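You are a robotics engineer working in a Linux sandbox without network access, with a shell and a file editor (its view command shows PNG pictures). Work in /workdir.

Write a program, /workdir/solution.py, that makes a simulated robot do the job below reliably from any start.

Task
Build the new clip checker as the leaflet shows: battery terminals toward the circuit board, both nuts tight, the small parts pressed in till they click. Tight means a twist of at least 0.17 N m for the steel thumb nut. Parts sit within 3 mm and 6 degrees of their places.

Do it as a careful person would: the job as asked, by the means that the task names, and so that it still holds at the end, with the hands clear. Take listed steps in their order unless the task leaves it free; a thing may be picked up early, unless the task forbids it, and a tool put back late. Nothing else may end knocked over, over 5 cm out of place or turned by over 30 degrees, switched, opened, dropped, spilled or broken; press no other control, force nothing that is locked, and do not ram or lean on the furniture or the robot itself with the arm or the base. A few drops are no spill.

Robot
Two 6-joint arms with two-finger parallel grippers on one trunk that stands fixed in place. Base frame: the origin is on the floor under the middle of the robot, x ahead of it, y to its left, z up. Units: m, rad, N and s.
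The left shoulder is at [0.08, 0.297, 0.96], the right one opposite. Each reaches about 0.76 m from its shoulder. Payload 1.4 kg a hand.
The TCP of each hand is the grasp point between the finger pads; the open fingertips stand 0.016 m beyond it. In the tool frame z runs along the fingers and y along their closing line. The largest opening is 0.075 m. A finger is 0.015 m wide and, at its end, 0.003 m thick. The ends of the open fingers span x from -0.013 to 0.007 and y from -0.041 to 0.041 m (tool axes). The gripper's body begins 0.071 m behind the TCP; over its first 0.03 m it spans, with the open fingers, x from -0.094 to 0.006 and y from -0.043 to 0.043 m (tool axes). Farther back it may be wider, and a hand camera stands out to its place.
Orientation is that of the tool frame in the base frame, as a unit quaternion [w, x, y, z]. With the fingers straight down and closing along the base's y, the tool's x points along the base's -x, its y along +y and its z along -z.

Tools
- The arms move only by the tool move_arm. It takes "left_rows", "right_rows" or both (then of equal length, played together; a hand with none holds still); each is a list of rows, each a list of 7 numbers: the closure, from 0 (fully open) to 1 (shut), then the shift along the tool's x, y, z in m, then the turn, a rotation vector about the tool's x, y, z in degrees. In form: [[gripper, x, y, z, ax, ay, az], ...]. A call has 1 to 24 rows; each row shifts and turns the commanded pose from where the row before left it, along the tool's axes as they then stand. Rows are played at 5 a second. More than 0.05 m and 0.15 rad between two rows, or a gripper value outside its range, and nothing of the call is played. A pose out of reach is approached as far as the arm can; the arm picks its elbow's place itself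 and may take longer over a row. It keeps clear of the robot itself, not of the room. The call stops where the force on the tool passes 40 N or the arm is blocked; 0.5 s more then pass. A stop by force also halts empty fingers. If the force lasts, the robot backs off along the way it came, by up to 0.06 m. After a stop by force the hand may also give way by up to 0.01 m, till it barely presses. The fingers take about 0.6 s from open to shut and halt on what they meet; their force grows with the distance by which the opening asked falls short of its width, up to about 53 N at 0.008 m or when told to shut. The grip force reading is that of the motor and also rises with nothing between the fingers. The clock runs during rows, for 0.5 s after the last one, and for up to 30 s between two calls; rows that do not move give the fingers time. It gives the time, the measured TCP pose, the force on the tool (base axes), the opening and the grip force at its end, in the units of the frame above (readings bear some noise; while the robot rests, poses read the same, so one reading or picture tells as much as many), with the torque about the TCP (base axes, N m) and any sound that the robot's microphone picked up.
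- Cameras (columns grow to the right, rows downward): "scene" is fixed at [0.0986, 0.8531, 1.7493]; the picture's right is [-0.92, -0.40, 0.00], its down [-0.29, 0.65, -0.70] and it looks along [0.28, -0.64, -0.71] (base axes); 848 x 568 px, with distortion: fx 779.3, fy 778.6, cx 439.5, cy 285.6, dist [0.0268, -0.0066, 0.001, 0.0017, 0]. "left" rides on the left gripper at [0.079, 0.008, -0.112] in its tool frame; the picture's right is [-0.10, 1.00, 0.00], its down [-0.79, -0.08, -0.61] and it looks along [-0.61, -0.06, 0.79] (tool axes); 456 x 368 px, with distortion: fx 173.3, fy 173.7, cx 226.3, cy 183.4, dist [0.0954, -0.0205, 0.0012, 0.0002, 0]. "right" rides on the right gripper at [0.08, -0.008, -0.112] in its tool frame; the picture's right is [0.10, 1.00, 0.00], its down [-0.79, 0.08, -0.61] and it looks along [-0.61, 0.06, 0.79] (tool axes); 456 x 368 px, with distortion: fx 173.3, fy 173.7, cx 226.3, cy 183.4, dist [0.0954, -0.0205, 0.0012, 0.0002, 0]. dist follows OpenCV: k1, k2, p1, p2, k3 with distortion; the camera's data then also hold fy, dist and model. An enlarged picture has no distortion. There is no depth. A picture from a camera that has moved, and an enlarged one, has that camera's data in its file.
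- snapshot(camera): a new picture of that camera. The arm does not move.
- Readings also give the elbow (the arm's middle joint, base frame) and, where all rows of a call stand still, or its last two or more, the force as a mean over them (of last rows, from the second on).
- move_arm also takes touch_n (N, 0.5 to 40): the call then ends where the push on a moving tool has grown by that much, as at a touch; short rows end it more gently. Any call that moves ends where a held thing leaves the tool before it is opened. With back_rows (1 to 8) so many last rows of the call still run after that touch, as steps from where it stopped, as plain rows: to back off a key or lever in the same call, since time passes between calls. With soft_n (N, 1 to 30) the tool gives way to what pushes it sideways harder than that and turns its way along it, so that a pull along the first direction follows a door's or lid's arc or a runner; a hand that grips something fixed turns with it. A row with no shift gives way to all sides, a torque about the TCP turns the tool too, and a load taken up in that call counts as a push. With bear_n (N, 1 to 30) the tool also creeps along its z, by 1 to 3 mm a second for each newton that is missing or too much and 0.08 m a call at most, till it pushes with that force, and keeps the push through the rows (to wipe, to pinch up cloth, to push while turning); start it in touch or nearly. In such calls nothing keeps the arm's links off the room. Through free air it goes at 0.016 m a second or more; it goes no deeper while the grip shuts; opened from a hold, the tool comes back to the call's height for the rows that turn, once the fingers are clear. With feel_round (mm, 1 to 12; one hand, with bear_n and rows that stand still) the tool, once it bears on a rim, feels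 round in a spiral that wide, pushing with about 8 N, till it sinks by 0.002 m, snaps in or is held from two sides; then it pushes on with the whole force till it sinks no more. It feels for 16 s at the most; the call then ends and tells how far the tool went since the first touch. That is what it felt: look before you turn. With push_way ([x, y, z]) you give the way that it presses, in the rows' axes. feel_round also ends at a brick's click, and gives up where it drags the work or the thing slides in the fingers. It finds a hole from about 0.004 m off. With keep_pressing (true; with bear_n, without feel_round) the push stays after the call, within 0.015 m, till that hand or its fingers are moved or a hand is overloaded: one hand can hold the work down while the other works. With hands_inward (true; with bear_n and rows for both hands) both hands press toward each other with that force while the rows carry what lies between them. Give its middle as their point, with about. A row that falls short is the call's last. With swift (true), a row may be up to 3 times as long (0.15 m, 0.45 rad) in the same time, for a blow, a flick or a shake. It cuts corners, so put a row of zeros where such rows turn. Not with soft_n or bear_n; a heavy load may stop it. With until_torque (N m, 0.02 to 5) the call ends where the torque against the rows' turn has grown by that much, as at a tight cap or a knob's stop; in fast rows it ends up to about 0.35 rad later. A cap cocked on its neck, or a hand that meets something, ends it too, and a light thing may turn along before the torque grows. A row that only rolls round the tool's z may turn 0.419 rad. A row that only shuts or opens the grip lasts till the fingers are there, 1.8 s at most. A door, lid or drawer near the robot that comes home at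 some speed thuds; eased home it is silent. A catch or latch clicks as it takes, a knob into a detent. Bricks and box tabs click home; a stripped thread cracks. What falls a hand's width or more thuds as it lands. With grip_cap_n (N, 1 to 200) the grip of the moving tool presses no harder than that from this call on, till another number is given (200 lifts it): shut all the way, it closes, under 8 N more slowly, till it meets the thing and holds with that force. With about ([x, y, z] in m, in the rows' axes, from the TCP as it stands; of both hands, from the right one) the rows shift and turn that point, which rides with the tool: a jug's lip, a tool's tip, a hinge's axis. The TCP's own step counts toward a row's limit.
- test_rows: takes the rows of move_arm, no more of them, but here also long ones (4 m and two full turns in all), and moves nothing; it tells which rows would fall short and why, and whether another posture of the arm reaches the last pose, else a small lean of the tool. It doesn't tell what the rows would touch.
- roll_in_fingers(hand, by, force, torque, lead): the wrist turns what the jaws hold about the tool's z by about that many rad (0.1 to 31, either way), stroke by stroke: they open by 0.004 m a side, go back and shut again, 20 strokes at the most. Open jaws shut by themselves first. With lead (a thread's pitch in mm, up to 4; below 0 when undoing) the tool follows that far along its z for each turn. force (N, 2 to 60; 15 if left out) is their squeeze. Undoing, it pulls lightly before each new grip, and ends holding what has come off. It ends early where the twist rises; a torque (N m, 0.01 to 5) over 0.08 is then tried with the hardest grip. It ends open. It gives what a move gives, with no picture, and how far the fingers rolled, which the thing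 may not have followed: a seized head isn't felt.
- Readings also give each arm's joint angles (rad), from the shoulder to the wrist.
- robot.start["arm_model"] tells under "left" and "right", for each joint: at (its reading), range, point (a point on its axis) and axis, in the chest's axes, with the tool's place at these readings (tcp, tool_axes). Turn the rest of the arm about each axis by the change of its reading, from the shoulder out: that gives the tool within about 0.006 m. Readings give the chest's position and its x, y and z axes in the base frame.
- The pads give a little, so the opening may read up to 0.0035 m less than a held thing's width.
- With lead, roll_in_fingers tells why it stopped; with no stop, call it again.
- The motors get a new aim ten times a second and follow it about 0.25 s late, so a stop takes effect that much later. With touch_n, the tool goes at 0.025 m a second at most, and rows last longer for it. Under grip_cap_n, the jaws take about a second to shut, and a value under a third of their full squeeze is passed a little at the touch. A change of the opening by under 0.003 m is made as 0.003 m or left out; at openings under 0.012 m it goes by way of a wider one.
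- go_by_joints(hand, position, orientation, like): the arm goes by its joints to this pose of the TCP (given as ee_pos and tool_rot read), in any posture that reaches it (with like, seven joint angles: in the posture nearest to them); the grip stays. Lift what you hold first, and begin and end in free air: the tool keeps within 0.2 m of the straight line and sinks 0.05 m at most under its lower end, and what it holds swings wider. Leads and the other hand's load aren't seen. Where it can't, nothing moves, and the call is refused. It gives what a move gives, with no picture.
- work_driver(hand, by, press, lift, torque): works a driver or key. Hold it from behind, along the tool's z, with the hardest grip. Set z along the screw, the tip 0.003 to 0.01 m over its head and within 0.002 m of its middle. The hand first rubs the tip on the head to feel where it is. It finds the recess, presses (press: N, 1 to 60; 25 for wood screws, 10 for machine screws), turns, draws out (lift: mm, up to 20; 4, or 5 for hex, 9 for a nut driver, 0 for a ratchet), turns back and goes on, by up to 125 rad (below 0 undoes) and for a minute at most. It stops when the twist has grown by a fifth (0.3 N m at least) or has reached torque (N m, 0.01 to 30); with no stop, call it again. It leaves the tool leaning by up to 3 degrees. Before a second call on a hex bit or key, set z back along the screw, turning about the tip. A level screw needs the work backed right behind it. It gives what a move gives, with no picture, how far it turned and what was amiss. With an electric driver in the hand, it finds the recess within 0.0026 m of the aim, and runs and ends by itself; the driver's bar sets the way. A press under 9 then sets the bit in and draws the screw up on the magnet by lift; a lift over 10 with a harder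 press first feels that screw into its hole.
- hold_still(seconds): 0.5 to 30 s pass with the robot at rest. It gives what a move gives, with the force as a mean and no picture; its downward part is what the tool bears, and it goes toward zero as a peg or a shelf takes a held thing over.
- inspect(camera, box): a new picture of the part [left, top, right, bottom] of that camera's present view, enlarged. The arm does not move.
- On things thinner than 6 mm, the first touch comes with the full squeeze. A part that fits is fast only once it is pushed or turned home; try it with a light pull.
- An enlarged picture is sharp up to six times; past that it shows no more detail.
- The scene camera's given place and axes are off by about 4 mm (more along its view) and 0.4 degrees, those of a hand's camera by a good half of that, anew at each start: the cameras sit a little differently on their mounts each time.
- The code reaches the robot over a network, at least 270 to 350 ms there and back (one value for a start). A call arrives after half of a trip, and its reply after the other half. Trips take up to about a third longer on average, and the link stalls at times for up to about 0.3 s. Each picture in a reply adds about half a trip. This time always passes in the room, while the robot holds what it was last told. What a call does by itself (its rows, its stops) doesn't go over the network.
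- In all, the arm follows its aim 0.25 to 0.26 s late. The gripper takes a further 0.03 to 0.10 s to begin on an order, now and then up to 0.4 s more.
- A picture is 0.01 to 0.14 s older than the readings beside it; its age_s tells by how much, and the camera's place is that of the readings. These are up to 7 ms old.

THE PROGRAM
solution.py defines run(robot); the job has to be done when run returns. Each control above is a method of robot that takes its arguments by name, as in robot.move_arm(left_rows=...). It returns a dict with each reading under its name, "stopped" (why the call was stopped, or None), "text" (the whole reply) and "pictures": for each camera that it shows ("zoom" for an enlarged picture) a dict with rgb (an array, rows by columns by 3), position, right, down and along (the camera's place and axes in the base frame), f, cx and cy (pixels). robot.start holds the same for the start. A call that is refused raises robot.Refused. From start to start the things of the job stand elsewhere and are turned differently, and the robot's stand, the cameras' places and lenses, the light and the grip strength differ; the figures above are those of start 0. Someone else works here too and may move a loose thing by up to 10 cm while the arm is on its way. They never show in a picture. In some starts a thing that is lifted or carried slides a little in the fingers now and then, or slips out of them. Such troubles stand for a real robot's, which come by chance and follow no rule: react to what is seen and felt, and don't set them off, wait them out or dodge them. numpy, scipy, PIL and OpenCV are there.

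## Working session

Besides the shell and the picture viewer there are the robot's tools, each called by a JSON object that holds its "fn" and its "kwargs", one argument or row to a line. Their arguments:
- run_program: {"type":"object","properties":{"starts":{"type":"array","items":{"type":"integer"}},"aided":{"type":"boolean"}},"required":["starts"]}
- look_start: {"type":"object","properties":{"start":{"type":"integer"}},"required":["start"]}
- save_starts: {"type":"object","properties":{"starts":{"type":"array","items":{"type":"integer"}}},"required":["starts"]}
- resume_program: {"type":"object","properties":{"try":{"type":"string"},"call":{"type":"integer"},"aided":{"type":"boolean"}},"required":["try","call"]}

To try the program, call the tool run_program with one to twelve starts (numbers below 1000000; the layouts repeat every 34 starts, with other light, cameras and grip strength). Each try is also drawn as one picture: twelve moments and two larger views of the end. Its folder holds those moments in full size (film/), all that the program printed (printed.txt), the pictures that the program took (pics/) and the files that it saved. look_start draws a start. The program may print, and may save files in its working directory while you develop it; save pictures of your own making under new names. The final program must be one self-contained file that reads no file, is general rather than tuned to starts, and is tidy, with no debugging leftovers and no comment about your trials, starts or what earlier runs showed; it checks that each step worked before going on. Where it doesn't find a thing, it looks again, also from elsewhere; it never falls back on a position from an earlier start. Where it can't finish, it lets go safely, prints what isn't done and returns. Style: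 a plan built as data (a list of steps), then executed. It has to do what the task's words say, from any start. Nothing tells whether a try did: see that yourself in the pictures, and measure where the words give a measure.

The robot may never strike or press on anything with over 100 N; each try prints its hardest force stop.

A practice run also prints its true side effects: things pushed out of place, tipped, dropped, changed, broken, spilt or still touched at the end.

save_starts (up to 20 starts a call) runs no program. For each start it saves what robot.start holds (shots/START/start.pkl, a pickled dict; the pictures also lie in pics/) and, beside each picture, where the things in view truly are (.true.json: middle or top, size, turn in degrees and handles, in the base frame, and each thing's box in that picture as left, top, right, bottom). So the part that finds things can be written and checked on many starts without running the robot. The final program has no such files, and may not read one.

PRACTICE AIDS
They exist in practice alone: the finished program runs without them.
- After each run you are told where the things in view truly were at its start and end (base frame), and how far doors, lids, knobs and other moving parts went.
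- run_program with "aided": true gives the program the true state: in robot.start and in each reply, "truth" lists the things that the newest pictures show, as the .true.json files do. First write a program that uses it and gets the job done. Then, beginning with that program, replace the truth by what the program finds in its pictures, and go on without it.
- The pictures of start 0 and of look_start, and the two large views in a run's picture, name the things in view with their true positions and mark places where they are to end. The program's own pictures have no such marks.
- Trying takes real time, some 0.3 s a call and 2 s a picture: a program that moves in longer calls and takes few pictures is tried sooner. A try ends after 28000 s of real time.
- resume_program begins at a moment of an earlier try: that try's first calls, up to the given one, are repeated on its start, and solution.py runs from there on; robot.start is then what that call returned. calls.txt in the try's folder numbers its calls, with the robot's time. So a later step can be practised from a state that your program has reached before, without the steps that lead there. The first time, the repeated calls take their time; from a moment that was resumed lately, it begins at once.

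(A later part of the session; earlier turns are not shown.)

```bash
cd /workdir/runs; awk '/STEP 11/,0' 035_start2/log.txt | grep -v "  lower \|stops so far: 1, the hardest at 66 N'\] None$" | cut -c1-165 | sed 's/ lag \[.*//' | grep -v "sight \|held \| shut\|at grip" | head -90; grep -h "heard" 035_start2/log.txt | cut -c1-60 | tail -8
```

```text
[2577s c1240] STEP 11 red lens cpu 229.9105 real 4043.3751
[2577s c1240] ROUTE red lens right cost 13.8617 [2.19 2.33  inf 0.  ] direct False lean 40.001 opening 0.03 tip [ 1.41  0.   -1.48]
[2616s c1256]   give False [344.94 -88.   759.29] tilt 6.0 lean 43.6009 opening 0.03 q [ 0.85  0.41  2.46 -0.32  2.12  0.67]
[2647s c1274] ROUTE red lens left cost 1.5533 [0.   1.55 0.   0.  ] direct True lean 0.0 opening 0.03 tip [ 2.5  0.  -2.6]
[2678s c1286]   give True [442.61  53.31 801.7 ] tilt 0.0 lean 0.4243 opening 0.03 q [0.48 0.92 1.16 1.07 1.56 0.99]
[2684s c1290] fit171 case pics [221] share 0.52 len 2108 at [461.   74.3 750. ] tilt 0.4 moved [ 2.12 -0.84  0.25 -0.3   0.25 -0.11]
[2690s c1293] fit173 case pics [223] share 0.51 len 1849 at [460.1  73.1 749.9] tilt 0.8 moved [-0.84 -1.22 -0.04 -0.16  0.45  0.05]
[2718s c1316]   lowered -2.5037 miss [ 0.17  0.65 -2.5 ]
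[2722s c1318]     press 8 [ 0.59  0.98 -4.01] [ 0.24 -0.47 -0.05] F [ 3.  -1.7  7.7]
[2723s c1319]     press 12 [ 1.03  2.74 -5.14] [ 0.41 -0.16  0.07] F [-4.5  1.9 10.4]
[2725s c1320]     press 16 [ 1.47  2.56 -5.63] [ 0.32 -0.33  0.17] F [ 1.3 -0.7 15.9]
[2726s c1321]     press 20 [-0.83  0.24 -6.26] [ 0.48 -0.28 -0.27] F [-3.9  2.5 19.4]
[2733s c1325] fit174 case pics [224] share 0.55 len 1806 at [459.2  73.1 749.4] tilt 0.4 moved [ 0.35 -2.05 -0.31 -0.22  0.39 -0.27]
[2745s c1329] fit175 case pics [225] share 0.63 len 1268 at [460.2  72.3 750.4] tilt 0.7 moved [ 1.38 -2.86  0.73 -0.64 -0.18 -0.01]
[2745s c1329] fit176 measure red lens pics [224, 225] share 0.50 len 69 at [442.8  53.4 801.6] tilt 0.9 off [-0.06  0.22 -0.13  0.17 -0.93 -0.  ]
[2753s c1332] fit177 case pics [226] share 0.59 len 2160 at [460.8  73.8 749.9] tilt 0.3 moved [ 1.95 -1.3   0.19 -0.2   0.2  -0.01]
[2771s c1344]     press 8 [-0.01 -1.26 -2.05] [-0.06 -0.29 -0.18] F [-6.5  3.8  7.1]
[2773s c1345]     press 12 [ 1.56 -0.7  -3.5 ] [-0.17 -0.33  0.02] F [-1.3  0.1 11.4]
[2774s c1346]     press 16 [-0.25 -2.35 -4.14] [-0.41 -0.21 -0.22] F [ 1.3 -0.2 15. ]
[2776s c1347]     press 20 [-1.09 -2.87 -5.2 ] [-0.29 -0.03 -0.35] F [ 0.   0.7 20.4]
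[2777s c1348]     press 24 [-0.22 -0.28 -5.88] [-0.41  0.37  0.06] F [-1.  -0.2 22.4]
[2779s c1349]     press 28 [-2.14 -0.02 -7.94] [-0.43  0.48 -0.03] F [ 1.  -1.2 28.2]
[2781s c1350]     press 32 [-2.4   0.47 -9.49] [-0.22  0.8   0.01] F [-2.2  0.9 26.8]
[2784s c1351]   TEXT ['heard: snap', 'stops so far: 1, the hardest at 66 N', 'stopped in row 7 (left hand): the force on the tool passed its limit at 66 N (the readi
[2784s c1351]     press 36 [  0.66  -1.84 -13.89] [-0.63  0.08 -0.27] F [-1.3  0.9  3.3]
[2790s c1355] fit178 case pics [227] share 0.60 len 1467 at [459.3  71.7 750.2] tilt 0.4 moved [ 0.46 -3.48  0.52 -0.33  0.27 -0.24]
[2802s c1360] fit179 case pics [228] share 0.56 len 2094 at [460.7  75.5 750.2] tilt 0.6 moved [ 1.85  0.36  0.49 -0.34  0.47  0.21]
[2802s c1360] fit180 measure red lens pics [227, 228] share 0.31 len 56 at [441.5  53.5 797.4] tilt 2.0 off [-0.17 -1.33 -4.15  0.31 -0.99  0.  ]
[2802s c1360] fit181 stray red lens pics [227, 228] share 0.45 len 82 at [447.5  51.8 800.2] tilt 48.8 colour True
[2802s c1360] ROUTE red lens left cost 14.668 [2.99 2.33  inf 0.  ] direct False lean 1.1957 opening 0.03 tip [ 1.41  0.   -1.48]
[2821s c1363] fit182 case pics [229] share 0.59 len 1854 at [459.9  73.  749.7] tilt 0.4 moved [ 1.02 -2.16 -0.05 -0.43  0.13 -0.02]
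[2842s c1375]   give False [344.  -88.  758.7] tilt 0.0 lean 50.4651 opening 0.03 q [1.18 1.12 1.08 1.11 2.44 1.77]
[2874s c1392] lead red lens 0.60 [341.42 -87.66 756.81]
[2899s c1401] fit186 red lens pics [234, 235, 236, 237] share 0.56 len 85 at [341.1 -88.  762.2] tilt 1.4 lead red lens ways [30.05 25.71] rivals {}
[2899s c1401] missing []
[2899s c1401] ROUTE red lens left cost 1.5606 [0.   1.55 0.01 0.  ] direct True lean 0.0017 opening 0.03 tip [ 2.5  0.  -2.6]
[2932s c1415]   give True [442.61  53.31 801.7 ] tilt 0.0 lean 1.2898 opening 0.03 q [0.5  0.9  1.18 1.04 1.59 1.  ]
[2944s c1420] fit190 case pics [241] share 0.54 len 2153 at [459.   74.6 749.5] tilt 0.6 moved [ 0.16 -0.49 -0.19 -0.17  0.54  0.11]
[2950s c1423] fit192 case pics [243] share 0.53 len 1910 at [458.6  73.9 749.4] tilt 1.0 moved [-0.37 -0.7  -0.14 -0.2   0.34  0.14]
[2965s c1434]   lowered -1.5088 miss [ 1.08  0.88 -1.51]
[2969s c1436]     press 8 [ 1.05  1.9  -3.47] [0.44 0.09 0.02] F [-9.   4.1  7.4]
[2970s c1437]     press 12 [ 0.11  0.64 -3.95] [ 0.44  0.08 -0.18] F [-2.1  1.5 11.1]
[2972s c1438]     press 16 [-0.64 -0.32 -4.79] [ 0.43  0.03 -0.24] F [ 0.1 -0.6 16.7]
[2973s c1439]     press 20 [ 0.41  1.25 -5.38] [ 0.5  -0.03 -0.14] F [ 1.8 -1.9 20. ]
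[2979s c1443] fit193 case pics [244] share 0.54 len 1751 at [459.3  72.8 749.8] tilt 0.5 moved [ 0.46 -2.35  0.11 -0.33  0.41 -0.09]
[2992s c1447] fit194 case pics [245] share 0.64 len 1321 at [458.7  72.  750.3] tilt 0.6 moved [-0.14 -3.15  0.58 -0.6  -0.01  0.02]
[2992s c1447] fit195 measure red lens pics [244, 245] share 0.53 len 68 at [442.5  53.6 801.5] tilt 0.6 off [-0.26 -0.08 -0.17 -0.24 -0.54 -0.  ]
[2999s c1450] fit196 case pics [246] share 0.66 len 1763 at [459.5  72.3 750.2] tilt 0.4 moved [ 0.65 -2.88  0.47 -0.39  0.11 -0.17]
[3016s c1462]     press 8 [-1.07 -2.02 -1.39] [-0.15  0.11 -0.14] F [ 5.5 -3.3  8. ]
[3018s c1463]     press 12 [-0.18 -0.48 -3.7 ] [-0.14  0.34  0.09] F [-0.2  0.  10.8]
[3024s c1466] STEP 12 green lens cpu 276.4184 real 4747.7937
[3024s c1466] ROUTE green lens left cost 19.5053 [3.21 3.11  inf 0.  ] direct False lean 28.0013 opening 0.03 tip [2.06 0.   0.14]
[3057s c1479]   give False [344.81 -88.47 759.29] tilt 6.0 lean 54.8002 opening 0.03 q [ 1.08  0.69  2.17 -0.61  2.02  0.33]
[3085s c1494] ROUTE green lens left cost 1.9275 [0.08 1.55 0.3  0.  ] direct True lean 10.0 opening 0.03 tip [ 2.64  0.   -2.15]
[3103s c1500] TROUBLE the green lens has moved
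[3111s c1504] lead green lens 0.57 [346.19 -89.49 761.29]
[3143s c1515] fit202 green lens pics [253, 254, 255, 256] share 0.38 len 111 at [343.7 -86.  758.4] tilt 178.9 lead green lens ways [20.48 19.61] rivals {}
[3143s c1515] missing []
[3143s c1515] ROUTE green lens left cost 25.4547 [1.79 1.33  inf 0.  ] direct False lean 49.999 opening 0.03 tip [-1.01  0.    1.86]
[3190s c1531]   give False [320.  136.  756.7] tilt 90.0 lean 39.9379 opening 0.03 q [ 1.01  0.85  1.87  0.8   2.17 -0.97]
[3220s c1547] ROUTE green lens left cost 14.2333 [2.19 2.33  inf 0.  ] direct False lean 40.0 opening 0.03 tip [ 1.41  0.   -1.48]
[3260s c1562]   give False [352.  240.  758.7] tilt 0.0 lean 50.0227 opening 0.03 q [ 0.31  0.36  2.95 -1.03  1.81  0.2 ]
[3295s c1580] ROUTE green lens left cost 1.9275 [0.08 1.55 0.3  0.  ] direct True lean 10.0 opening 0.03 tip [ 2.64  0.   -2.15]
[3324s c1594]   give True [471.07  53.13 802.01] tilt 3.0 lean 7.5577 opening 0.03 q [0.51 0.96 1.06 1.02 1.66 0.75]
[3333s c1598] fit214 case pics [268] share 0.59 len 1653 at [459.8  72.9 750. ] tilt 0.4 moved [ 0.96 -2.21  0.25 -0.33  0.23 -0.18]
[3339s c1601] fit216 case pics [270] share 0.58 len 1435 at [458.4  73.2 749.7] tilt 0.6 moved [-1.43  0.28 -0.3   0.1   0.32 -0.04]
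[3362s c1619]   lowered 2.2936 miss [2.06 0.48 2.29]
[3366s c1621]     press 8 [ 1.32  2.01 -1.04] [ 0.29 -0.2   0.27] F [ 0.9 -0.7  7. ]
[3367s c1622]     press 12 [ 0.37  0.71 -1.97] [ 0.14 -0.49  0.08] F [ 2.5 -1.3 13.4]
[3369s c1623]     press 16 [-0.08  1.68 -2.82] [ 0.38 -0.3   0.16] F [-1.9  1.9 15.1]
[3370s c1624]     press 20 [-0.8   0.72 -3.34] [ 0.49 -0.04  0.15] F [ 1.6 -0.6 20.5]
[3378s c1628] fit217 case pics [271] share 0.60 len 1354 at [460.1  73.3 750.2] tilt 0.3 moved [ 1.21 -1.88  0.48 -0.27  0.22 -0.07]
[3390s c1632] fit218 case pics [272] share 0.59 len 1651 at [460.5  73.  750.5] tilt 0.6 moved [ 1.65 -2.14  0.85 -0.55 -0.12  0.04]
[3390s c1632] fit219 measure green lens pics [271, 272] share 0.55 len 74 at [471.9  55.1 802.6] tilt 12.6 off [ -2.07   1.27   0.94  -6.38 -10.9    0.  ]
[3390s c1632] ROUTE green lens left cost 9.8692 [0.71 1.16  inf 0.  ] direct False lean 2.6263 opening 0.03 tip [ 0.03  0.   -4.64]
[3409s c1636] fit220 case pics [273] share 0.58 len 2046 at [460.6  73.2 749.9] tilt 0.3 moved [ 1.7  -1.91  0.22 -0.23  0.11 -0.06]
[3425s c1644]   give False [352.  240.  758.7] tilt 0.0 lean 10.039 opening 0.03 q [0.19 0.41 2.25 0.31 1.6  0.18]
[3458s c1662] lead green lens 0.55 [347.17 241.99 759.31]
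[3467s c1666] fit224 green lens pics [278, 279] share 0.68 len 110 at [347.  241.3 760.8] tilt 179.7 lead green lens ways [52.84 26.06] rivals {}
[3467s c1666] missing []
[3467s c1666] ROUTE green lens left cost 25.4547 [1.79 1.33  inf 0.  ] direct False lean 49.9991 opening 0.03 tip [-1.01  0.    1.86]
[3511s c1682]   give False [320.  136.  756.7] tilt 90.0 lean 37.0988 opening 0.03 q [ 1.    0.81  1.9   0.76  2.13 -1.01]
[3542s c1699] ROUTE green lens left cost 14.2333 [2.19 2.33  inf 0.  ] direct False lean 40.0 opening 0.03 tip [ 1.41  0.   -1.48]
[3578s c1710]   give False [352.  240.  758.7] tilt 0.0 lean 50.2245 opening 0.03 q [ 0.32  0.38  2.95 -1.05  1.82  0.2 ]
[3612s c1728] ROUTE green lens left cost 1.9275 [0.08 1.55 0.3  0.  ] direct True lean 10.0 opening 0.03 tip [ 2.64  0.   -2.15]
[3641s c1741]   give True [470.61  53.01 801.7 ] tilt 0.0 lean 10.0663 opening 0.03 q [ 0.55  0.91  1.14  0.91  1.53 -0.25]
[3650s c1745] fit236 case pics [291] share 0.60 len 1674 at [459.   72.2 750.1] tilt 0.3 moved [ 0.18 -2.97  0.43 -0.21  0.28 -0.21]
[3655s c1748] fit238 case pics [293] share 0.60 len 1424 at [459.4  72.1 750. ] tilt 0.5 moved [ 0.36 -0.09 -0.13 -0.17  0.05 -0.02]
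[3681s c1769]   lowered 1.2688 miss [0.05 0.9  1.27]
[3684s c1771]     press 8 [-1.61 -0.15 -2.36] [0.41 0.16 0.07] F [ 4.2 -2.6  9.6]
[2375s c1119]   TEXT ['heard: snap'] None
[2445s c1164]   TEXT ['heard: snap'] None
[2571s c1237]   TEXT ['heard: snap'] None
[2784s c1351]   TEXT ['heard: snap', 'stops so far: 1, the h
[2788s c1353]   TEXT ['heard: pop', 'stops so far: 1, the ha
[3018s c1463]   TEXT ['heard: snap', 'stops so far: 1, the h
[3687s c1773]   TEXT ['heard: snap', 'stops so far: 1, the h
[3840s c1849]   TEXT ['heard: snap', 'stops so far: 1, the h
```

```bash
cd /workdir/dev; wc -l src/*; cat src/i_handling.py
```

```text
    90 src/a_geometry.py
   133 src/b_shapes.py
   245 src/c_pictures.py
   310 src/d_arm.py
   244 src/e_bench.py
   103 src/f_moving.py
   353 src/g_finding.py
   297 src/h_grips.py
   165 src/i_handling.py
   201 src/j_building.py
    46 src/k_plan.py
  2187 total
# ---------------------------------------------------------------- Picking up and putting down

def raised(tool, by=HOVER):
    return shift(*way_out(tool) * by) @ tool


class Handler(Finder):
    """Takes parts and puts them down, each time by what the hand's own camera shows just before."""

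    def spot_part(self, arm, part, expected):
        """Where this arm sees a part that should lie about at the expected pose, or None.

        One picture tells a small part's distance poorly, so its height is taken mostly as expected.
        """
        shape = part.kind.shape
        picture = self.picture(arm, expected[:3, 3], shape.radius + 12 * MM, self.bench.things(part))
        spread = deviation((5, 5, 3), (1.5, 1.5, 3))
        guesses = [nudge(expected, np.r_[0, 0, z * MM, 0, 0, yaw * DEG]) for z, yaw in grid([-4, 0, 4], [-3, 0, 3])]
        fit = locate(shape, guesses, [picture], 14 * MM, spread, 4)
        prior = pose(expected[:3, :3], fit.pose[:3, 3])
        fit = polish(shape, fit, [picture], spread, deviation(0.6, 0.03 / shape.radius), 5, prior)
        trace_fit('sight ' + part.name, shape, fit, [picture], 'moved', offset(expected, fit.pose) / deviation(1, 1))  # dev
        if fit.share < 0.4 or norm((fit.pose - expected)[:3, 3]) > 25 * MM:
            return None
        trust = np.sqrt(part.kind.plainness)
        height = expected[2, 3] + trust * (fit.pose - expected)[2, 3]
        return pose(fit.pose[:3, :3], picture.on_level(picture.project(fit.pose[:3, 3]), height))

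    def sight_part(self, arm, part, expected):
        seen = self.spot_part(arm, part, expected)
        if seen is None:
            part.lose()
            raise Trouble(f'the {part.name} is not where it was')
        return seen

    def sight_held(self, part, grip):
        """Finds how the part truly sits in the fingers."""
        arm, shape, plainness = grip.arm, part.kind.shape, part.kind.plainness
        if not -5 * MM < arm.opening - grip.width < 2.7 * MM:
            raise Trouble(f'the {part.name} is not held as planned')
        expected = arm.pose @ inv(grip.seat)
        picture = self.picture(arm, expected[:3, 3], shape.radius + 8 * MM, self.bench.things(part))
        across = arm.pose[:3, 1]
        aside = unit(np.cross(across, (expected - picture.camera)[:3, 3]))
        spread = deviation((2, 0.5, 2 * plainness), np.array([1.5, 6, 1.5]) * plainness)
        options = dict(spread=spread, axes=np.c_[aside, across, np.cross(aside, across)], prior=expected)
        guesses = nudge(expected, np.outer([0, -4, 4, -9, 9], np.r_[0, 0, 0, across * DEG]))
        fit = best_of([refine(shape, expected, [picture], **options),
                       locate(shape, guesses, [picture], 5 * MM, keep=3, **options)])
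        jolt = deviation((0.6, 0.2, 0.6), np.array([0.01, 0.03, 0.01]) / shape.radius)
        fit = polish(shape, fit, [picture], jolt=jolt, tries=6, **options)
        trace_fit('held ' + part.name, shape, fit, [picture], 'moved', np.kron(np.eye(2), arm.pose[:3, :3].T) @ offset(expected, fit.pose) / deviation(1, 1), 'opening', arm.opening)  # dev
        if fit.share < 0.24:
            raise Trouble(f'the {part.name} does not show between the fingers')
        grip.seat, part.pose = inv(fit.pose) @ arm.pose, fit.pose

    def spot_case(self, arm, point, radius, case, held=None):
        """The fit of the case as this arm sees it round a point, past the part that it holds; or None."""
        picture = self.picture(arm, point, radius, self.bench.things()[1:])
        if held is not None:
            picture = picture.without(held.kind.shape, held.pose)
        return self.fit_case(picture, self.bench.assembly, case)

    def sight_case(self, arm, point, radius, case, held=None):
        """The case's pose as this arm sees it; the expected one if it does not show."""
        fit = self.spot_case(arm, point, radius, case, held)
        return case if fit is None else fit.pose

    def approach(self, part, arm, tool, opening, height):
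        """Goes to above a pose of the tool at a part. Gives that pose, set right by sight.

        The case stands in for a part that is in it or hidden behind it.
        """
        bench, point = self.bench, part.pose[:3, 3]
        self.travel(arm, arm.joints_for(raised(tool, height)))
        arm.open_to(opening)
        hidden = bench.relief(part).hides(point, (arm.pose @ arm.eye)[:3, 3]).any()
        if bench.over_case(point, 0.07 * hidden):
            seen = self.sight_case(arm, point, part.kind.shape.radius + 0.04, bench.case) @ inv(bench.case) @ tool
        else:
            seen = self.sight_part(arm, part, part.pose) @ inv(part.pose) @ tool
        if norm(offset(tool, seen)[:3]) > 9 * MM:
            part.lose()
            raise Trouble(f'the {part.name} has moved')
        return seen

    def shove(self, part, arm, tools):
        """Pushes a part along with the fingertips, through some poses of the tool, and forgets where it is."""
        part.failed.append((arm, tools[0]))
        seen = self.approach(part, arm, tools[0], part.kind.fingertip_gap, HOVER)
        part.pose = tools[-1] @ inv(tools[1]) @ part.pose
        part.lose()
        for tool in [raised(seen, 16 * MM), *seen @ inv(tools[0]) @ tools]:
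            arm.glide(tool, 3 * MM)
            arm.settle(tool, 1.5 * MM, tries=3)
            trace('    shove', offset(tool, arm.pose) / deviation(1, 1), 'F', arm.force)  # dev
            if norm(arm.miss(tool, FINGERTIP * UP)) > 6 * MM:
                break
        self.back_off(arm)

    def pick(self, part, grip):
        arm = grip.arm
        tool = grip.origin = self.approach(part, arm, grip.origin, grip.opening, HOVER)
        arm.glide(raised(tool, 16 * MM))
        arm.settle(raised(tool, 16 * MM), 1.5 * MM)
        arm.glide(raised(tool, 2.5 * MM), 4 * MM)
        arm.settle(tool, 0.9 * MM, tries=5)
        trace('  at grip: miss', offset(tool, arm.pose) / deviation(1, 1), 'F', arm.force)  # dev
        if arm.miss(tool, FINGERTIP * UP)[2] > 3.5 * MM:
            raise Trouble(f'the fingers do not get round the {part.name}')
        arm.shut(part.kind.squeeze)
        trace('  shut: opening', arm.opening * 1e3, 'of', grip.width * 1e3, 'moved', offset(tool, arm.pose) / deviation(1, 1), 'grip force', STATE['last'][arm.name + '_finger_force'])  # dev
        arm.glide(raised(arm.pose))
        self.sight_held(part, grip)

    def hover(self, part, grip, T):
        """Carries the part to above the pose T."""
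        self.travel(grip.arm, grip.arm.joints_for(shift(z=HOVER) @ T @ grip.seat), (part, inv(grip.seat)))
        self.sight_held(part, grip)

    def let_go(self, part, grip, opening):
        arm = grip.arm
        arm.bear(0, arm.pose, np.zeros(3))
        part.pose = arm.pose @ inv(grip.seat)
        arm.open_to(opening)
        arm.glide(raised(arm.pose))

    def put_aside(self, part, grip, T, opening):
        """Puts the held part down on the mat, to take it anew."""
        arm, kind = grip.arm, part.kind
        self.hover(part, grip, T)
        tool = T @ grip.seat
        arm.glide(shift(z=7 * MM) @ tool)
        arm.lower(tool, 8 * MM, inv(grip.seat)[:3, 3])
        self.let_go(part, grip, opening)
        flat = kind.levelled(part.pose, 60)
        part.pose = kind.resting(flat[:3, :3], flat[:3, 3], MAT)
        seen = self.sight_part(arm, part, part.pose)
        part.pose = kind.resting(kind.levelled(seen, 60)[:3, :3], seen[:3, 3], MAT)

    def give_up_grip(self, part, grip):
        """After trouble: brings back what the hand still holds, frees the hand, and forgets where the part is."""
        arm = grip.arm
        part.failed.append((arm, grip.origin))
        with suppress(Trouble):
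            arm.play([arm.ordered] * 6)
        with suppress(Trouble):
            if arm.holding:
                self.travel(arm, arm.joints_for(shift(z=HOVER) @ grip.origin), (part, inv(grip.seat)))
                arm.glide(shift(z=15 * MM) @ grip.origin)
                arm.lower(grip.origin, 2 * MM, FINGERTIP * UP)
                self.let_go(part, grip, max(grip.opening, arm.opening + 10 * MM))
        if arm.closure == 1:
            part.pose = arm.pose @ inv(grip.seat)
        part.lose()
        self.back_off(arm)

    def back_off(self, arm):
        """Lets go and lifts the hand clear."""
        with suppress(Trouble):
            if arm.holding:
                arm.open_to(arm.opening + 10 * MM)
            if arm.pose[2, 3] < MAT + 0.09:
                arm.glide(raised(arm.pose, 25 * MM))
            arm.open_to(max(arm.opening, 30 * MM))
```

```bash
cd /workdir/dev; cat src/g_finding.py
```

```text
# ---------------------------------------------------------------- Finding the case and the parts

# So many millimetres of its edges make a plain view of the case.
PLAIN_VIEW = 550


class Finder(Mover):
    """Finds out where the case and the parts truly are."""

    def find_case(self, arm):
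        """Looks over the table from above till the case shows."""
        for place in [(0.46, 0.05), (0.46, -0.08), (0.46, 0.2), (0.58, 0.05), (0.35, 0.05)]:
            heading = np.arctan2(place[1] - 0.3 * arm.side, place[0]) / DEG
            axes = leaning(heading, 22)
            eye = np.r_[place, MAT] + 0.38 * (leaning(heading, 32) @ -UP)
            arm.jump(np.clip(arm.joints_for(pose(axes, eye - axes @ arm.eye[:3, 3])), LOW + 0.05, HIGH - 0.05))
            self.active = arm
            picture = arm.picture(np.r_[place, MAT], 0.17)
            guesses = [pose(rot(2, yaw * DEG), (place[0] + x, place[1] + y, MAT))
                       for x, y, yaw in grid([-0.08, 0, 0.08], [-0.08, 0, 0.08], np.arange(0, 360, 6))]
            spread = deviation(15, 5)
            fit = locate(CASE, guesses, [picture], 0.05, spread, 12)
            fit = polish(CASE, fit, [picture], spread, deviation(2, 2), 10)
            trace_fit('case', CASE, fit, [picture])  # dev
            if fit.share > 0.36 and fit.length > 900:
                heading = fit.pose[:3, 0]
                return pose(rot(2, np.arctan2(heading[1], heading[0])), np.r_[fit.pose[:2, 3], MAT])
        raise Trouble('the case is nowhere to be seen')

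    def calibration_postures(self, arm, count):
        """Postures that show the case and differ as much as they can, in the order of a short tour."""
        relief, middle = self.bench.relief(), self.bench.case[:3, 3] + 0.02 * UP
        towards = [unit(np.r_[x, y, 2.2]) for x, y in grid([-1, 0, 1], [-1, 0, 1])]
        q = np.concatenate([self.viewpoints(arm, relief, middle, distance, toward, (10, 17))[0]
                            for distance in (0.23, 0.3) for toward in towards])
        tools = arm.true_pose(q)
        q = q[(np.min(relief.room(arm, tools, WIDEST, relief.wide), 0) > 0.04) & (tools[:, 2, 3] > MAT + 0.085)
              & ((tools @ arm.eye)[:, 2, 3] > MAT + 0.18)]
        chosen = [arm.joints]
        for _ in range(count):
            chosen.append(q[np.argmax(norm((q[:, None] - chosen) * (2, 1, 1, 1, 2, 0.7), axis=2).min(1))])
        tour = [chosen.pop(0)]
        while chosen:
            tour.append(chosen.pop(np.argmin(abs(np.array(chosen) - tour[-1]).max(1))))
        return tour[1:]

    def calibrate(self, arm, anchored):
        """Learns how an arm's readings are off, from pictures of the case in many postures."""
        bench, shots, sightings = self.bench, [], []
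        for q in self.calibration_postures(arm, 11):
            self.travel(arm, q)
            if not shots:
                arm.find_fingers()
            picture = arm.picture(bench.case[:3, 3] + 0.02 * UP, 0.13 if len(sightings) < 2 else 0.105)
            picture.hide_behind([(fingers(arm.opening), arm.pose)])
            shots.append((picture, arm.joints, arm.ordered - arm.joints, arm.opening))
            turns = [-4, -2, 0, 2, 4] if len(sightings) < 2 else [-1.5, 0, 1.5]
            guesses = [nudge(bench.case, np.r_[0, 0, 0, turn * DEG]) for turn in grid(turns, turns, turns)]
            spread = deviation(15, 5)
            fit = locate(CASE, guesses, [picture], 0.05, spread, 4)
            fit = polish(CASE, fit, [picture], spread, deviation(1, 1.5), 8)
            if fit.share > 0.35:
                sightings.append((*shots[-1][1:3], picture.view @ fit.pose))
                bench.case = arm.calibrate(sightings, bench.case, anchored)
        for _ in range(2):
            sightings, tones = [], []
            for picture, q, lag, opening in shots:
                tool = arm.true_pose(q, lag)
                picture.stand(tool @ arm.eye)
                picture.hide_behind([(fingers(opening), tool)])
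                fit = refine(CASE, bench.case, [picture], deviation(5, 2), reaches=(5, 3, 3))
                fit = polish(CASE, fit, [picture], deviation(5, 2), deviation(0.7, 0.5), 2)
                if fit.share > 0.35:
                    sightings.append((q, lag, picture.view @ fit.pose))
                    tones.append(picture.colour(move(fit.pose, 0.8 * CASE.points), 70))
            if len(sightings) < 7:
                raise Trouble(f'the {arm.name} camera does not show the case well')
            bench.case = arm.calibrate(sightings, bench.case, anchored)
        arm.white = np.median(tones, 0)
        trace('calibrated', arm.name, len(sightings), 'rms', arm.residual.std(0) * 1e3, 'faults', arm.faults * 1e3, 'case', bench.case[:3, 3] * 1e3, 'worst', abs(arm.residual[:, :3]).max(1) * 1e3)  # dev

    def share_out_offsets(self):
        """Weighs where each arm and the scene camera put the case, so that the arms know their true reach."""
        bench, shot = self.bench, self.robot.start['pictures']['scene']
        lens = np.array([[shot['f'], 0, shot['cx']], [0, shot['f'], shot['cy']], [0, 0, 1]])
        rgb = cv2.resize(cv2.undistort(shot['rgb'], lens, np.array(shot['dist'])), None, fx=2, fy=2,
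                         interpolation=cv2.INTER_CUBIC)
        pictures = [Picture(rgb, 2 * shot['f'], 2 * lens[:2, 2] + 0.5, camera_pose(shot), np.full(3, 128.0))]
        spread = deviation((20, 20, 0.01), (0.5, 0.5, 1))
        fit = polish(CASE, locate(CASE, [bench.case], pictures, 0.06, spread, 1), pictures, spread,
                     deviation((2, 2, 0), 0.3), 6)
        weight = 2.5 * (fit.share > 0.3)
        error = (weight * (fit.pose - bench.case)[:2, 3] - sum(arm.faults[18:20] for arm in self.arms)) / (2 + weight)
        bench.case = shift(*error) @ bench.case
        for arm in self.arms:
            arm.faults[18:20] += error
        trace('shared out', fit.share, error * 1e3, 'case', bench.case[:3, 3] * 1e3)  # dev

    def get_bearings(self):
        for arm in self.arms:
            arm.jump(self.waiting_joints(arm))
            arm.open_to(WIDEST)
        self.bench.case = self.find_case(self.arms[0])
        for arm in self.arms:
            self.calibrate(arm, anchored=arm is not self.arms[0])
        self.share_out_offsets()

    @staticmethod
    def fit_case(picture, shape, case):
        """The fit of the case to a picture, or None. The less of it shows, the nearer to the given pose it must be."""
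        spread = deviation((4, 4, 2), 0.6)
        fit = refine(shape, case, [picture], spread)
        if fit.length > PLAIN_VIEW:
            guesses = shift(z=np.arange(-8, 9, 4) * MM) @ case
            fit = best_of([fit, locate(shape, guesses, [picture], 14 * MM, spread, 3, prior=case)])
        fit = polish(shape, fit, [picture], spread, deviation(0.8, 0.25), 4, case)
        trace_fit('case', shape, fit, [picture], 'moved', offset(case, fit.pose) / deviation(1, 1))  # dev
        return fit if fit.share > 0.3 and fit.strain < min((fit.length - 250) / 20, 25) else None

    def align(self, picture, part):
        """Corrects the camera of a picture just taken by where it shows the case. Tells whether it could.

        A part that covers the case is taken as a piece of it.
        """
        bench, hand, tool = self.bench, fingers(self.active.opening), self.active.pose
        shape, screens = bench.assembly, bench.things()[1:]
        if part.pose is not None and part.kind.shape is PANEL:
            shape, screens = shape.joined(PANEL, inv(bench.case) @ part.pose), bench.things(part)[1:]
        picture.hide_behind(screens + [(hand, tool)])
        fit = self.fit_case(picture, shape, bench.case)
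        correction = np.eye(4) if fit is None else bench.case @ inv(fit.pose)
        picture.stand(correction @ picture.camera)
        picture.hide_behind(bench.things(part) + [(hand, correction @ tool)])
        return fit is not None

    def survey_places(self, between=False):
        """Places whose pictures cover the work area, in the order of a tour; or places between those."""
        (u0, v0), (u1, v1) = 0.9 * WORK_AREA if between else WORK_AREA
        us, vs = np.linspace(u0, u1, 11)[1 - between::2], np.linspace(v0, v1, 9)[1 - between::2]
        places = [(u, v, 0.005) for k, u in enumerate(us) for v in vs[::(-1) ** k]]
        return move(self.bench.case, np.array(places[::-1]))

    def guesses(self, kind, spot, step, tilts):
        """Poses in which a part may lie at a spot: flat, or also tilted on the case and at the mat's rim."""
        if self.bench.over_case(spot):
            return np.concatenate([pose(kind.orientations(step, tilts), spot + z * MM * UP) for z in (-4, 3)])
        depth = self.bench.mat_depth(spot) / (kind.shape.radius + 4 * MM)
        level = TABLE + (MAT - TABLE) * np.clip(0.6 + depth, 0, 1)
        return kind.resting(kind.orientations(step, tilts if abs(depth) < 1 else ()), spot, level)

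    def open_spots(self, tiles, known, area):
        """Spots of an area that none of the known things explains; those in a tile's middle come first."""
        relief = Relief(known)
        spots = [(norm(tile.project(spot) / tile.size - 0.5), spot) for tile in tiles for spot in tile.spots
                 if tile.shows(spot, 3 * MM) and relief.height(relief.wide, spot) < MAT]
        spots = np.array([spot for _, spot in sorted(spots, key=lambda pair: pair[0])]).reshape(-1, 3)
        return spots[self.bench.within(area, spots)]

    def matches(self, name, spots, tiles, least=0.33):
        """Rough fits of a kind of part near those of the spots that have its colour."""
        kind, done = KINDS[name], []
        radius = kind.shape.radius
        around = np.c_[grid([-1, 0, 1], [-1, 0, 1]), np.zeros(9)]
        for spot in spots:
            if any(norm(spot - other) < np.clip(0.6 * radius, 8 * MM, 25 * MM) for other in done):
                continue
            pictures = sorted((tile for tile in tiles if tile.shows(spot, 3 * MM)),
                              key=lambda tile: abs(tile.project(spot) / tile.size - 0.5).max())[:2]
            if min(kind.colour_miss(pictures[0], spot + (5 * aside + 2 * around) * MM) for aside in around) > 0.16:
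                continue
            done.append(spot)
            guesses = self.guesses(kind, spot, 5 if radius > 0.06 else 10 if radius > 0.025 else 15, (30,) * kind.round)
            spread, reach = deviation((5, 5, 3), 10 if radius < 0.06 else 4), 0.25 * radius + min(0.8 * radius, 25 * MM)
            fit = locate(kind.shape, guesses, pictures, reach, spread, 3, slack=2 * MM)
            if fit.share > least and kind.has_colour(pictures, fit.pose):
                yield name, fit

    def leads(self, parts, tiles, duds, area):
        """The likeliest place for each of the parts, as names and poses; large parts are looked for first."""
        known, leads = self.bench.things() + [(CORNER_BLOCKS, self.bench.case)], []
        for least, most in ((0.06, 1), (0.04, 0.06), (0.02, 0.04), (0, 0.02)):
            names = [part.name for part in parts if least < part.kind.shape.radius <= most]
            spots = self.open_spots(tiles, known, area) if names else []
            found = [match for name in dict.fromkeys(names) for match in self.matches(name, spots, tiles)]
            for name, fit in sorted(found, key=lambda match: -match[1].worth * match[1].share):
                others = [(shape, T) for shape, T in known if shape is not CORNER_BLOCKS]
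                others += [(shape, T) for shape, T in duds if shape is KINDS[name].shape]
                apart = all(norm((fit.pose - T)[:2, 3]) > shape.high[:2].min() + 5 * MM for shape, T in others)
                if name in names and apart:
                    names.remove(name)
                    leads.append((name, fit.pose))
                    known.append((KINDS[name].shape, fit.pose))
                    trace('lead', name, f'{fit.share:.2f}', fit.pose[:3, 3] * 1e3)  # dev
        return leads

    def close_view(self, kind, T, pictures, border=16 * MM, part=None):
        """Adds a close picture of a part, from above or from another side than the earlier ones."""
        point, radius, toward = T[:3, 3], kind.shape.radius, UP
        if pictures:
            heading = np.arctan2(point[1] - 0.3 * self.active.side, point[0])
            sides = rot(2, heading + np.array([-2.2, 2.2, -1.2, 1.2, np.pi])) @ unit(np.array([0.7, 0, 1]))
            taken = unit(np.array([picture.camera[:3, 3] for picture in pictures]) - point)
            toward = sides[np.argmin((sides @ taken.T).max(1))]
        pictures.append(self.view(point, radius + border, 0.17 + 0.4 * radius, toward, part))

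    def close_fits(self, kind, spot, pictures):
        """Fits of the different ways in which a part may lie in close pictures, best first."""
        shape = kind.shape
        tilts = (18, 36, 54) if kind.round else (18, 36) if shape.radius < 0.03 else (18,) * (shape.radius < 0.04)
        options = dict(spread=deviation((5, 5, 3), 10 if shape.radius < 0.06 else 4), slack=1.5 * MM)
        fit = locate(shape, self.guesses(kind, spot, 4 if shape.radius > 0.04 else 10, tilts), pictures, 12 * MM,
                     keep=12, **options)
        fits = []
        for flip in kind.look_alikes[:1 if shape.radius > 0.04 else None]:
            start = refine(shape, fit.pose @ flip, pictures, slips=fit.slips, **options)
            fits.append(polish(shape, start, pictures, jolt=deviation(0.5, 0.05 / shape.radius), tries=5, **options))
        if shape is BATTERY:
            return [max(fits, key=lambda fit: sum(picture.colour(move(fit.pose, GOLD_BAND), 90) @ (1, 0, -1)
                                                  for picture in pictures))]
        return sorted(fits, key=lambda fit: -fit.worth)

    def set_down(self, kind, fit, pictures):
        """The pose of a fit, made to rest on the mat or table, and to lie flat there if it nearly does."""
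        depth = self.bench.mat_depth(fit.pose[:3, 3])
        astride = abs(depth) < kind.shape.radius + 3 * MM
        T = kind.levelled(fit.pose, (3 if astride else 8) * min(1, 0.03 / kind.shape.radius))
        if T is None:
            return kind.resting(fit.pose[:3, :3], fit.pose[:3, 3], TABLE if astride or depth < 0 else MAT)
        T = refine(kind.shape, T, pictures, deviation(3, (0.01, 0.01, 4)), slack=1.5 * MM, slips=fit.slips).pose
        return kind.resting(T[:3, :3], T[:3, 3], MAT if depth > -4 * MM else TABLE)

    def examine(self, parts, name, T):
        """Looks closely at a lead. Gives the one of the parts that lies there, with its pose set, or None."""
        pictures = []
        for _ in range(2):
            self.close_view(KINDS[name], T, pictures)
        rivals = {part.name: part for part in parts if part.kind.resembles(KINDS[name])}
        fits = {part: self.close_fits(part.kind, T[:3, 3], pictures) for part in rivals.values()}
        part = max(fits, key=lambda part: fits[part][0].share * fits[part][0].worth)
        ways = fits[part]
        while len(pictures) < 4 and (0.33 < ways[0].share < 0.52 or ways[1:] and ways[1].worth > 0.88 * ways[0].worth):
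            self.close_view(part.kind, ways[0].pose, pictures)
            ways = self.close_fits(part.kind, ways[0].pose[:3, 3], pictures)
        trace_fit(part.name, part.kind.shape, ways[0], pictures, 'lead', name, 'ways', np.array([w.worth for w in ways[:4]]), 'rivals', {p.name: round(float(f[0].share), 2) for p, f in fits.items() if p is not part})  # dev
        if ways[0].share > (0.38 if self.bench.within(WORK_AREA, ways[0].pose[:3, 3]) else 0.48):
            part.see(self.set_down(part.kind, ways[0], pictures))
            return part

    def search(self, parts, tours, area):
        """Looks over the places of one tour after the other, till all of these parts are found."""
        missing, duds, tiles = list(parts), [], []
        for part in parts:
            part.lose()
        for places in filter(len, tours):
            for place in places if missing else ():
                with suppress(Trouble):
                    tiles.append(self.view(place, 0.083, 0.26))
            for _ in range(2):
                leads = self.leads(missing, tiles, duds, area) if missing else []
                for name, T in sorted(leads, key=lambda lead: -lead[1][1, 3] * self.active.side):
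                    duds.append((KINDS[name].shape, T))
                    if any(part.kind.resembles(KINDS[name]) for part in missing):
                        with suppress(Trouble):
                            found = self.examine(missing, name, T)
                            missing = [part for part in missing if part is not found]
                            for part in missing:
                                if found is None and part.name == name and part.last is None:
                                    part.last = T[:3, 3]
        trace('missing', [part.name for part in missing])  # dev

    def search_missing(self):
        """Looks for the missing parts where they were last seen, round there, and then everywhere."""
        missing, places = [part for part in self.bench.parts if part.pose is None], self.survey_places()
        lasts = np.array([np.r_[part.last[:2], MAT] for part in missing if part.last is not None]).reshape(-1, 3)
        ring = (lasts[:, None] + 0.06 * np.array([(1, 1, 0), (1, -1, 0), (-1, -1, 0), (-1, 1, 0)])).reshape(-1, 3)
        near = (norm(places[:, None] - lasts, axis=2) < 0.16).any(1)
        tours = [lasts, ring, places[near], places[~near], self.survey_places(between=True)]
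        self.search(missing, tours, WIDER_AREA)

    def survey(self):
        self.search(self.bench.parts, [self.survey_places()], WORK_AREA)
        self.search_missing()

    def aligned_views(self, part, T):
        """Pictures of a part at a pose in the case, from different sides, and aligned on the case where that shows."""
        arm, border, taken, aligned = self.active, 32 * MM, [], []
        part.see(T)
        while len(aligned) < 2 and len(taken) < 4:
            if not taken and norm((arm.pose - T)[:3, 3]) < 0.08:
                taken.append(arm.picture(T[:3, 3], part.kind.shape.radius + border))
            else:
                self.close_view(part.kind, T, taken, border, part)
            aligned += taken[-1:] * self.align(taken[-1], part)
        return aligned or taken[-2:]

    def stray_fit(self, part, pictures):
        """The fit of a part that may lie in any way near its pose in the case, or None if it does not show."""
        kind, bare = part.kind, [picture.without(self.bench.assembly, self.bench.case) for picture in pictures]
        fit = self.close_fits(kind, part.pose[:3, 3], bare)[0]
        trace_fit('stray ' + part.name, kind.shape, fit, pictures, 'colour', kind.has_colour(pictures, fit.pose))  # dev
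        striking = kind.tint != GREY or kind.lightest < 1
        if fit.share > (0.25 if striking else 0.34) and kind.has_colour(pictures, fit.pose):
            return fit

    def measure(self, part, expected):
        """Finds how a part lies that was put into the case."""
        shape, pictures = part.kind.shape, self.aligned_views(part, expected)
        options = dict(spread=deviation(2, 3), slack=0.2 * MM, prior=expected)
        fit = polish(shape, refine(shape, expected, pictures, **options), pictures, tries=8,
                     jolt=deviation(1, 0.04 / shape.radius), **options)
        trace_fit('measure ' + part.name, shape, fit, pictures, 'off', offset(inv(self.bench.case) @ expected, inv(self.bench.case) @ part.kind.nearest(fit.pose, expected)) / deviation(1, 1))  # dev
        if fit.share < 0.44:
            stray = self.stray_fit(part, pictures)
            fit = (stray if stray and stray.share > fit.share else fit) if fit.share > 0.35 else stray
        if fit is None:
            part.lose()
            raise Trouble(f'the {part.name} does not show where it was put')
        part.see(fit.pose)

    def search_case(self, part):
        """Looks for a part that has fallen into the case or onto it."""
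        bench, relief, tiles = self.bench, self.bench.relief(), []
        for place in move(bench.case, np.array([(-40, -28, 25), (40, -28, 25), (40, 28, 25), (-40, 28, 25)]) * MM):
            with suppress(Trouble):
                tile = self.view(place, 0.07, 0.22)
                self.align(tile, part)
                tiles.append(tile.without(bench.assembly, bench.case))
        spots = move(bench.case, grid(np.arange(-72, 73, 12), np.arange(-54, 55, 12), [0]) * MM)
        spots[:, 2] = relief.height(relief.near, spots) + 8 * MM
        spots = [spot for spot in spots if any(tile.shows(spot, 3 * MM) for tile in tiles)]
        leads = [fit for _, fit in self.matches(part.name, spots, tiles, 0.23)]
        for _ in range(3):
            if not leads:
                break
            lead = best_of(leads)
            leads = [other for other in leads if norm((other.pose - lead.pose)[:2, 3]) > 10 * MM]
            with suppress(Trouble):
                fit = self.stray_fit(part, self.aligned_views(part, lead.pose))
                if fit is not None:
                    part.see(fit.pose)
                    return
            part.pose = None

    def find_again(self, part):
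        """Looks for a lost part on the table and in the case, and at last for all parts anew."""
        searches = [self.search_missing, lambda: self.search_case(part)]
        if part.last is not None and self.bench.over_case(part.last, 15 * MM):
            searches.reverse()
        for search in searches + [self.survey]:
            if part.pose is None:
                search()
        if part.pose is None:
            raise Hopeless(f'the {part.name} is nowhere to be seen')
```

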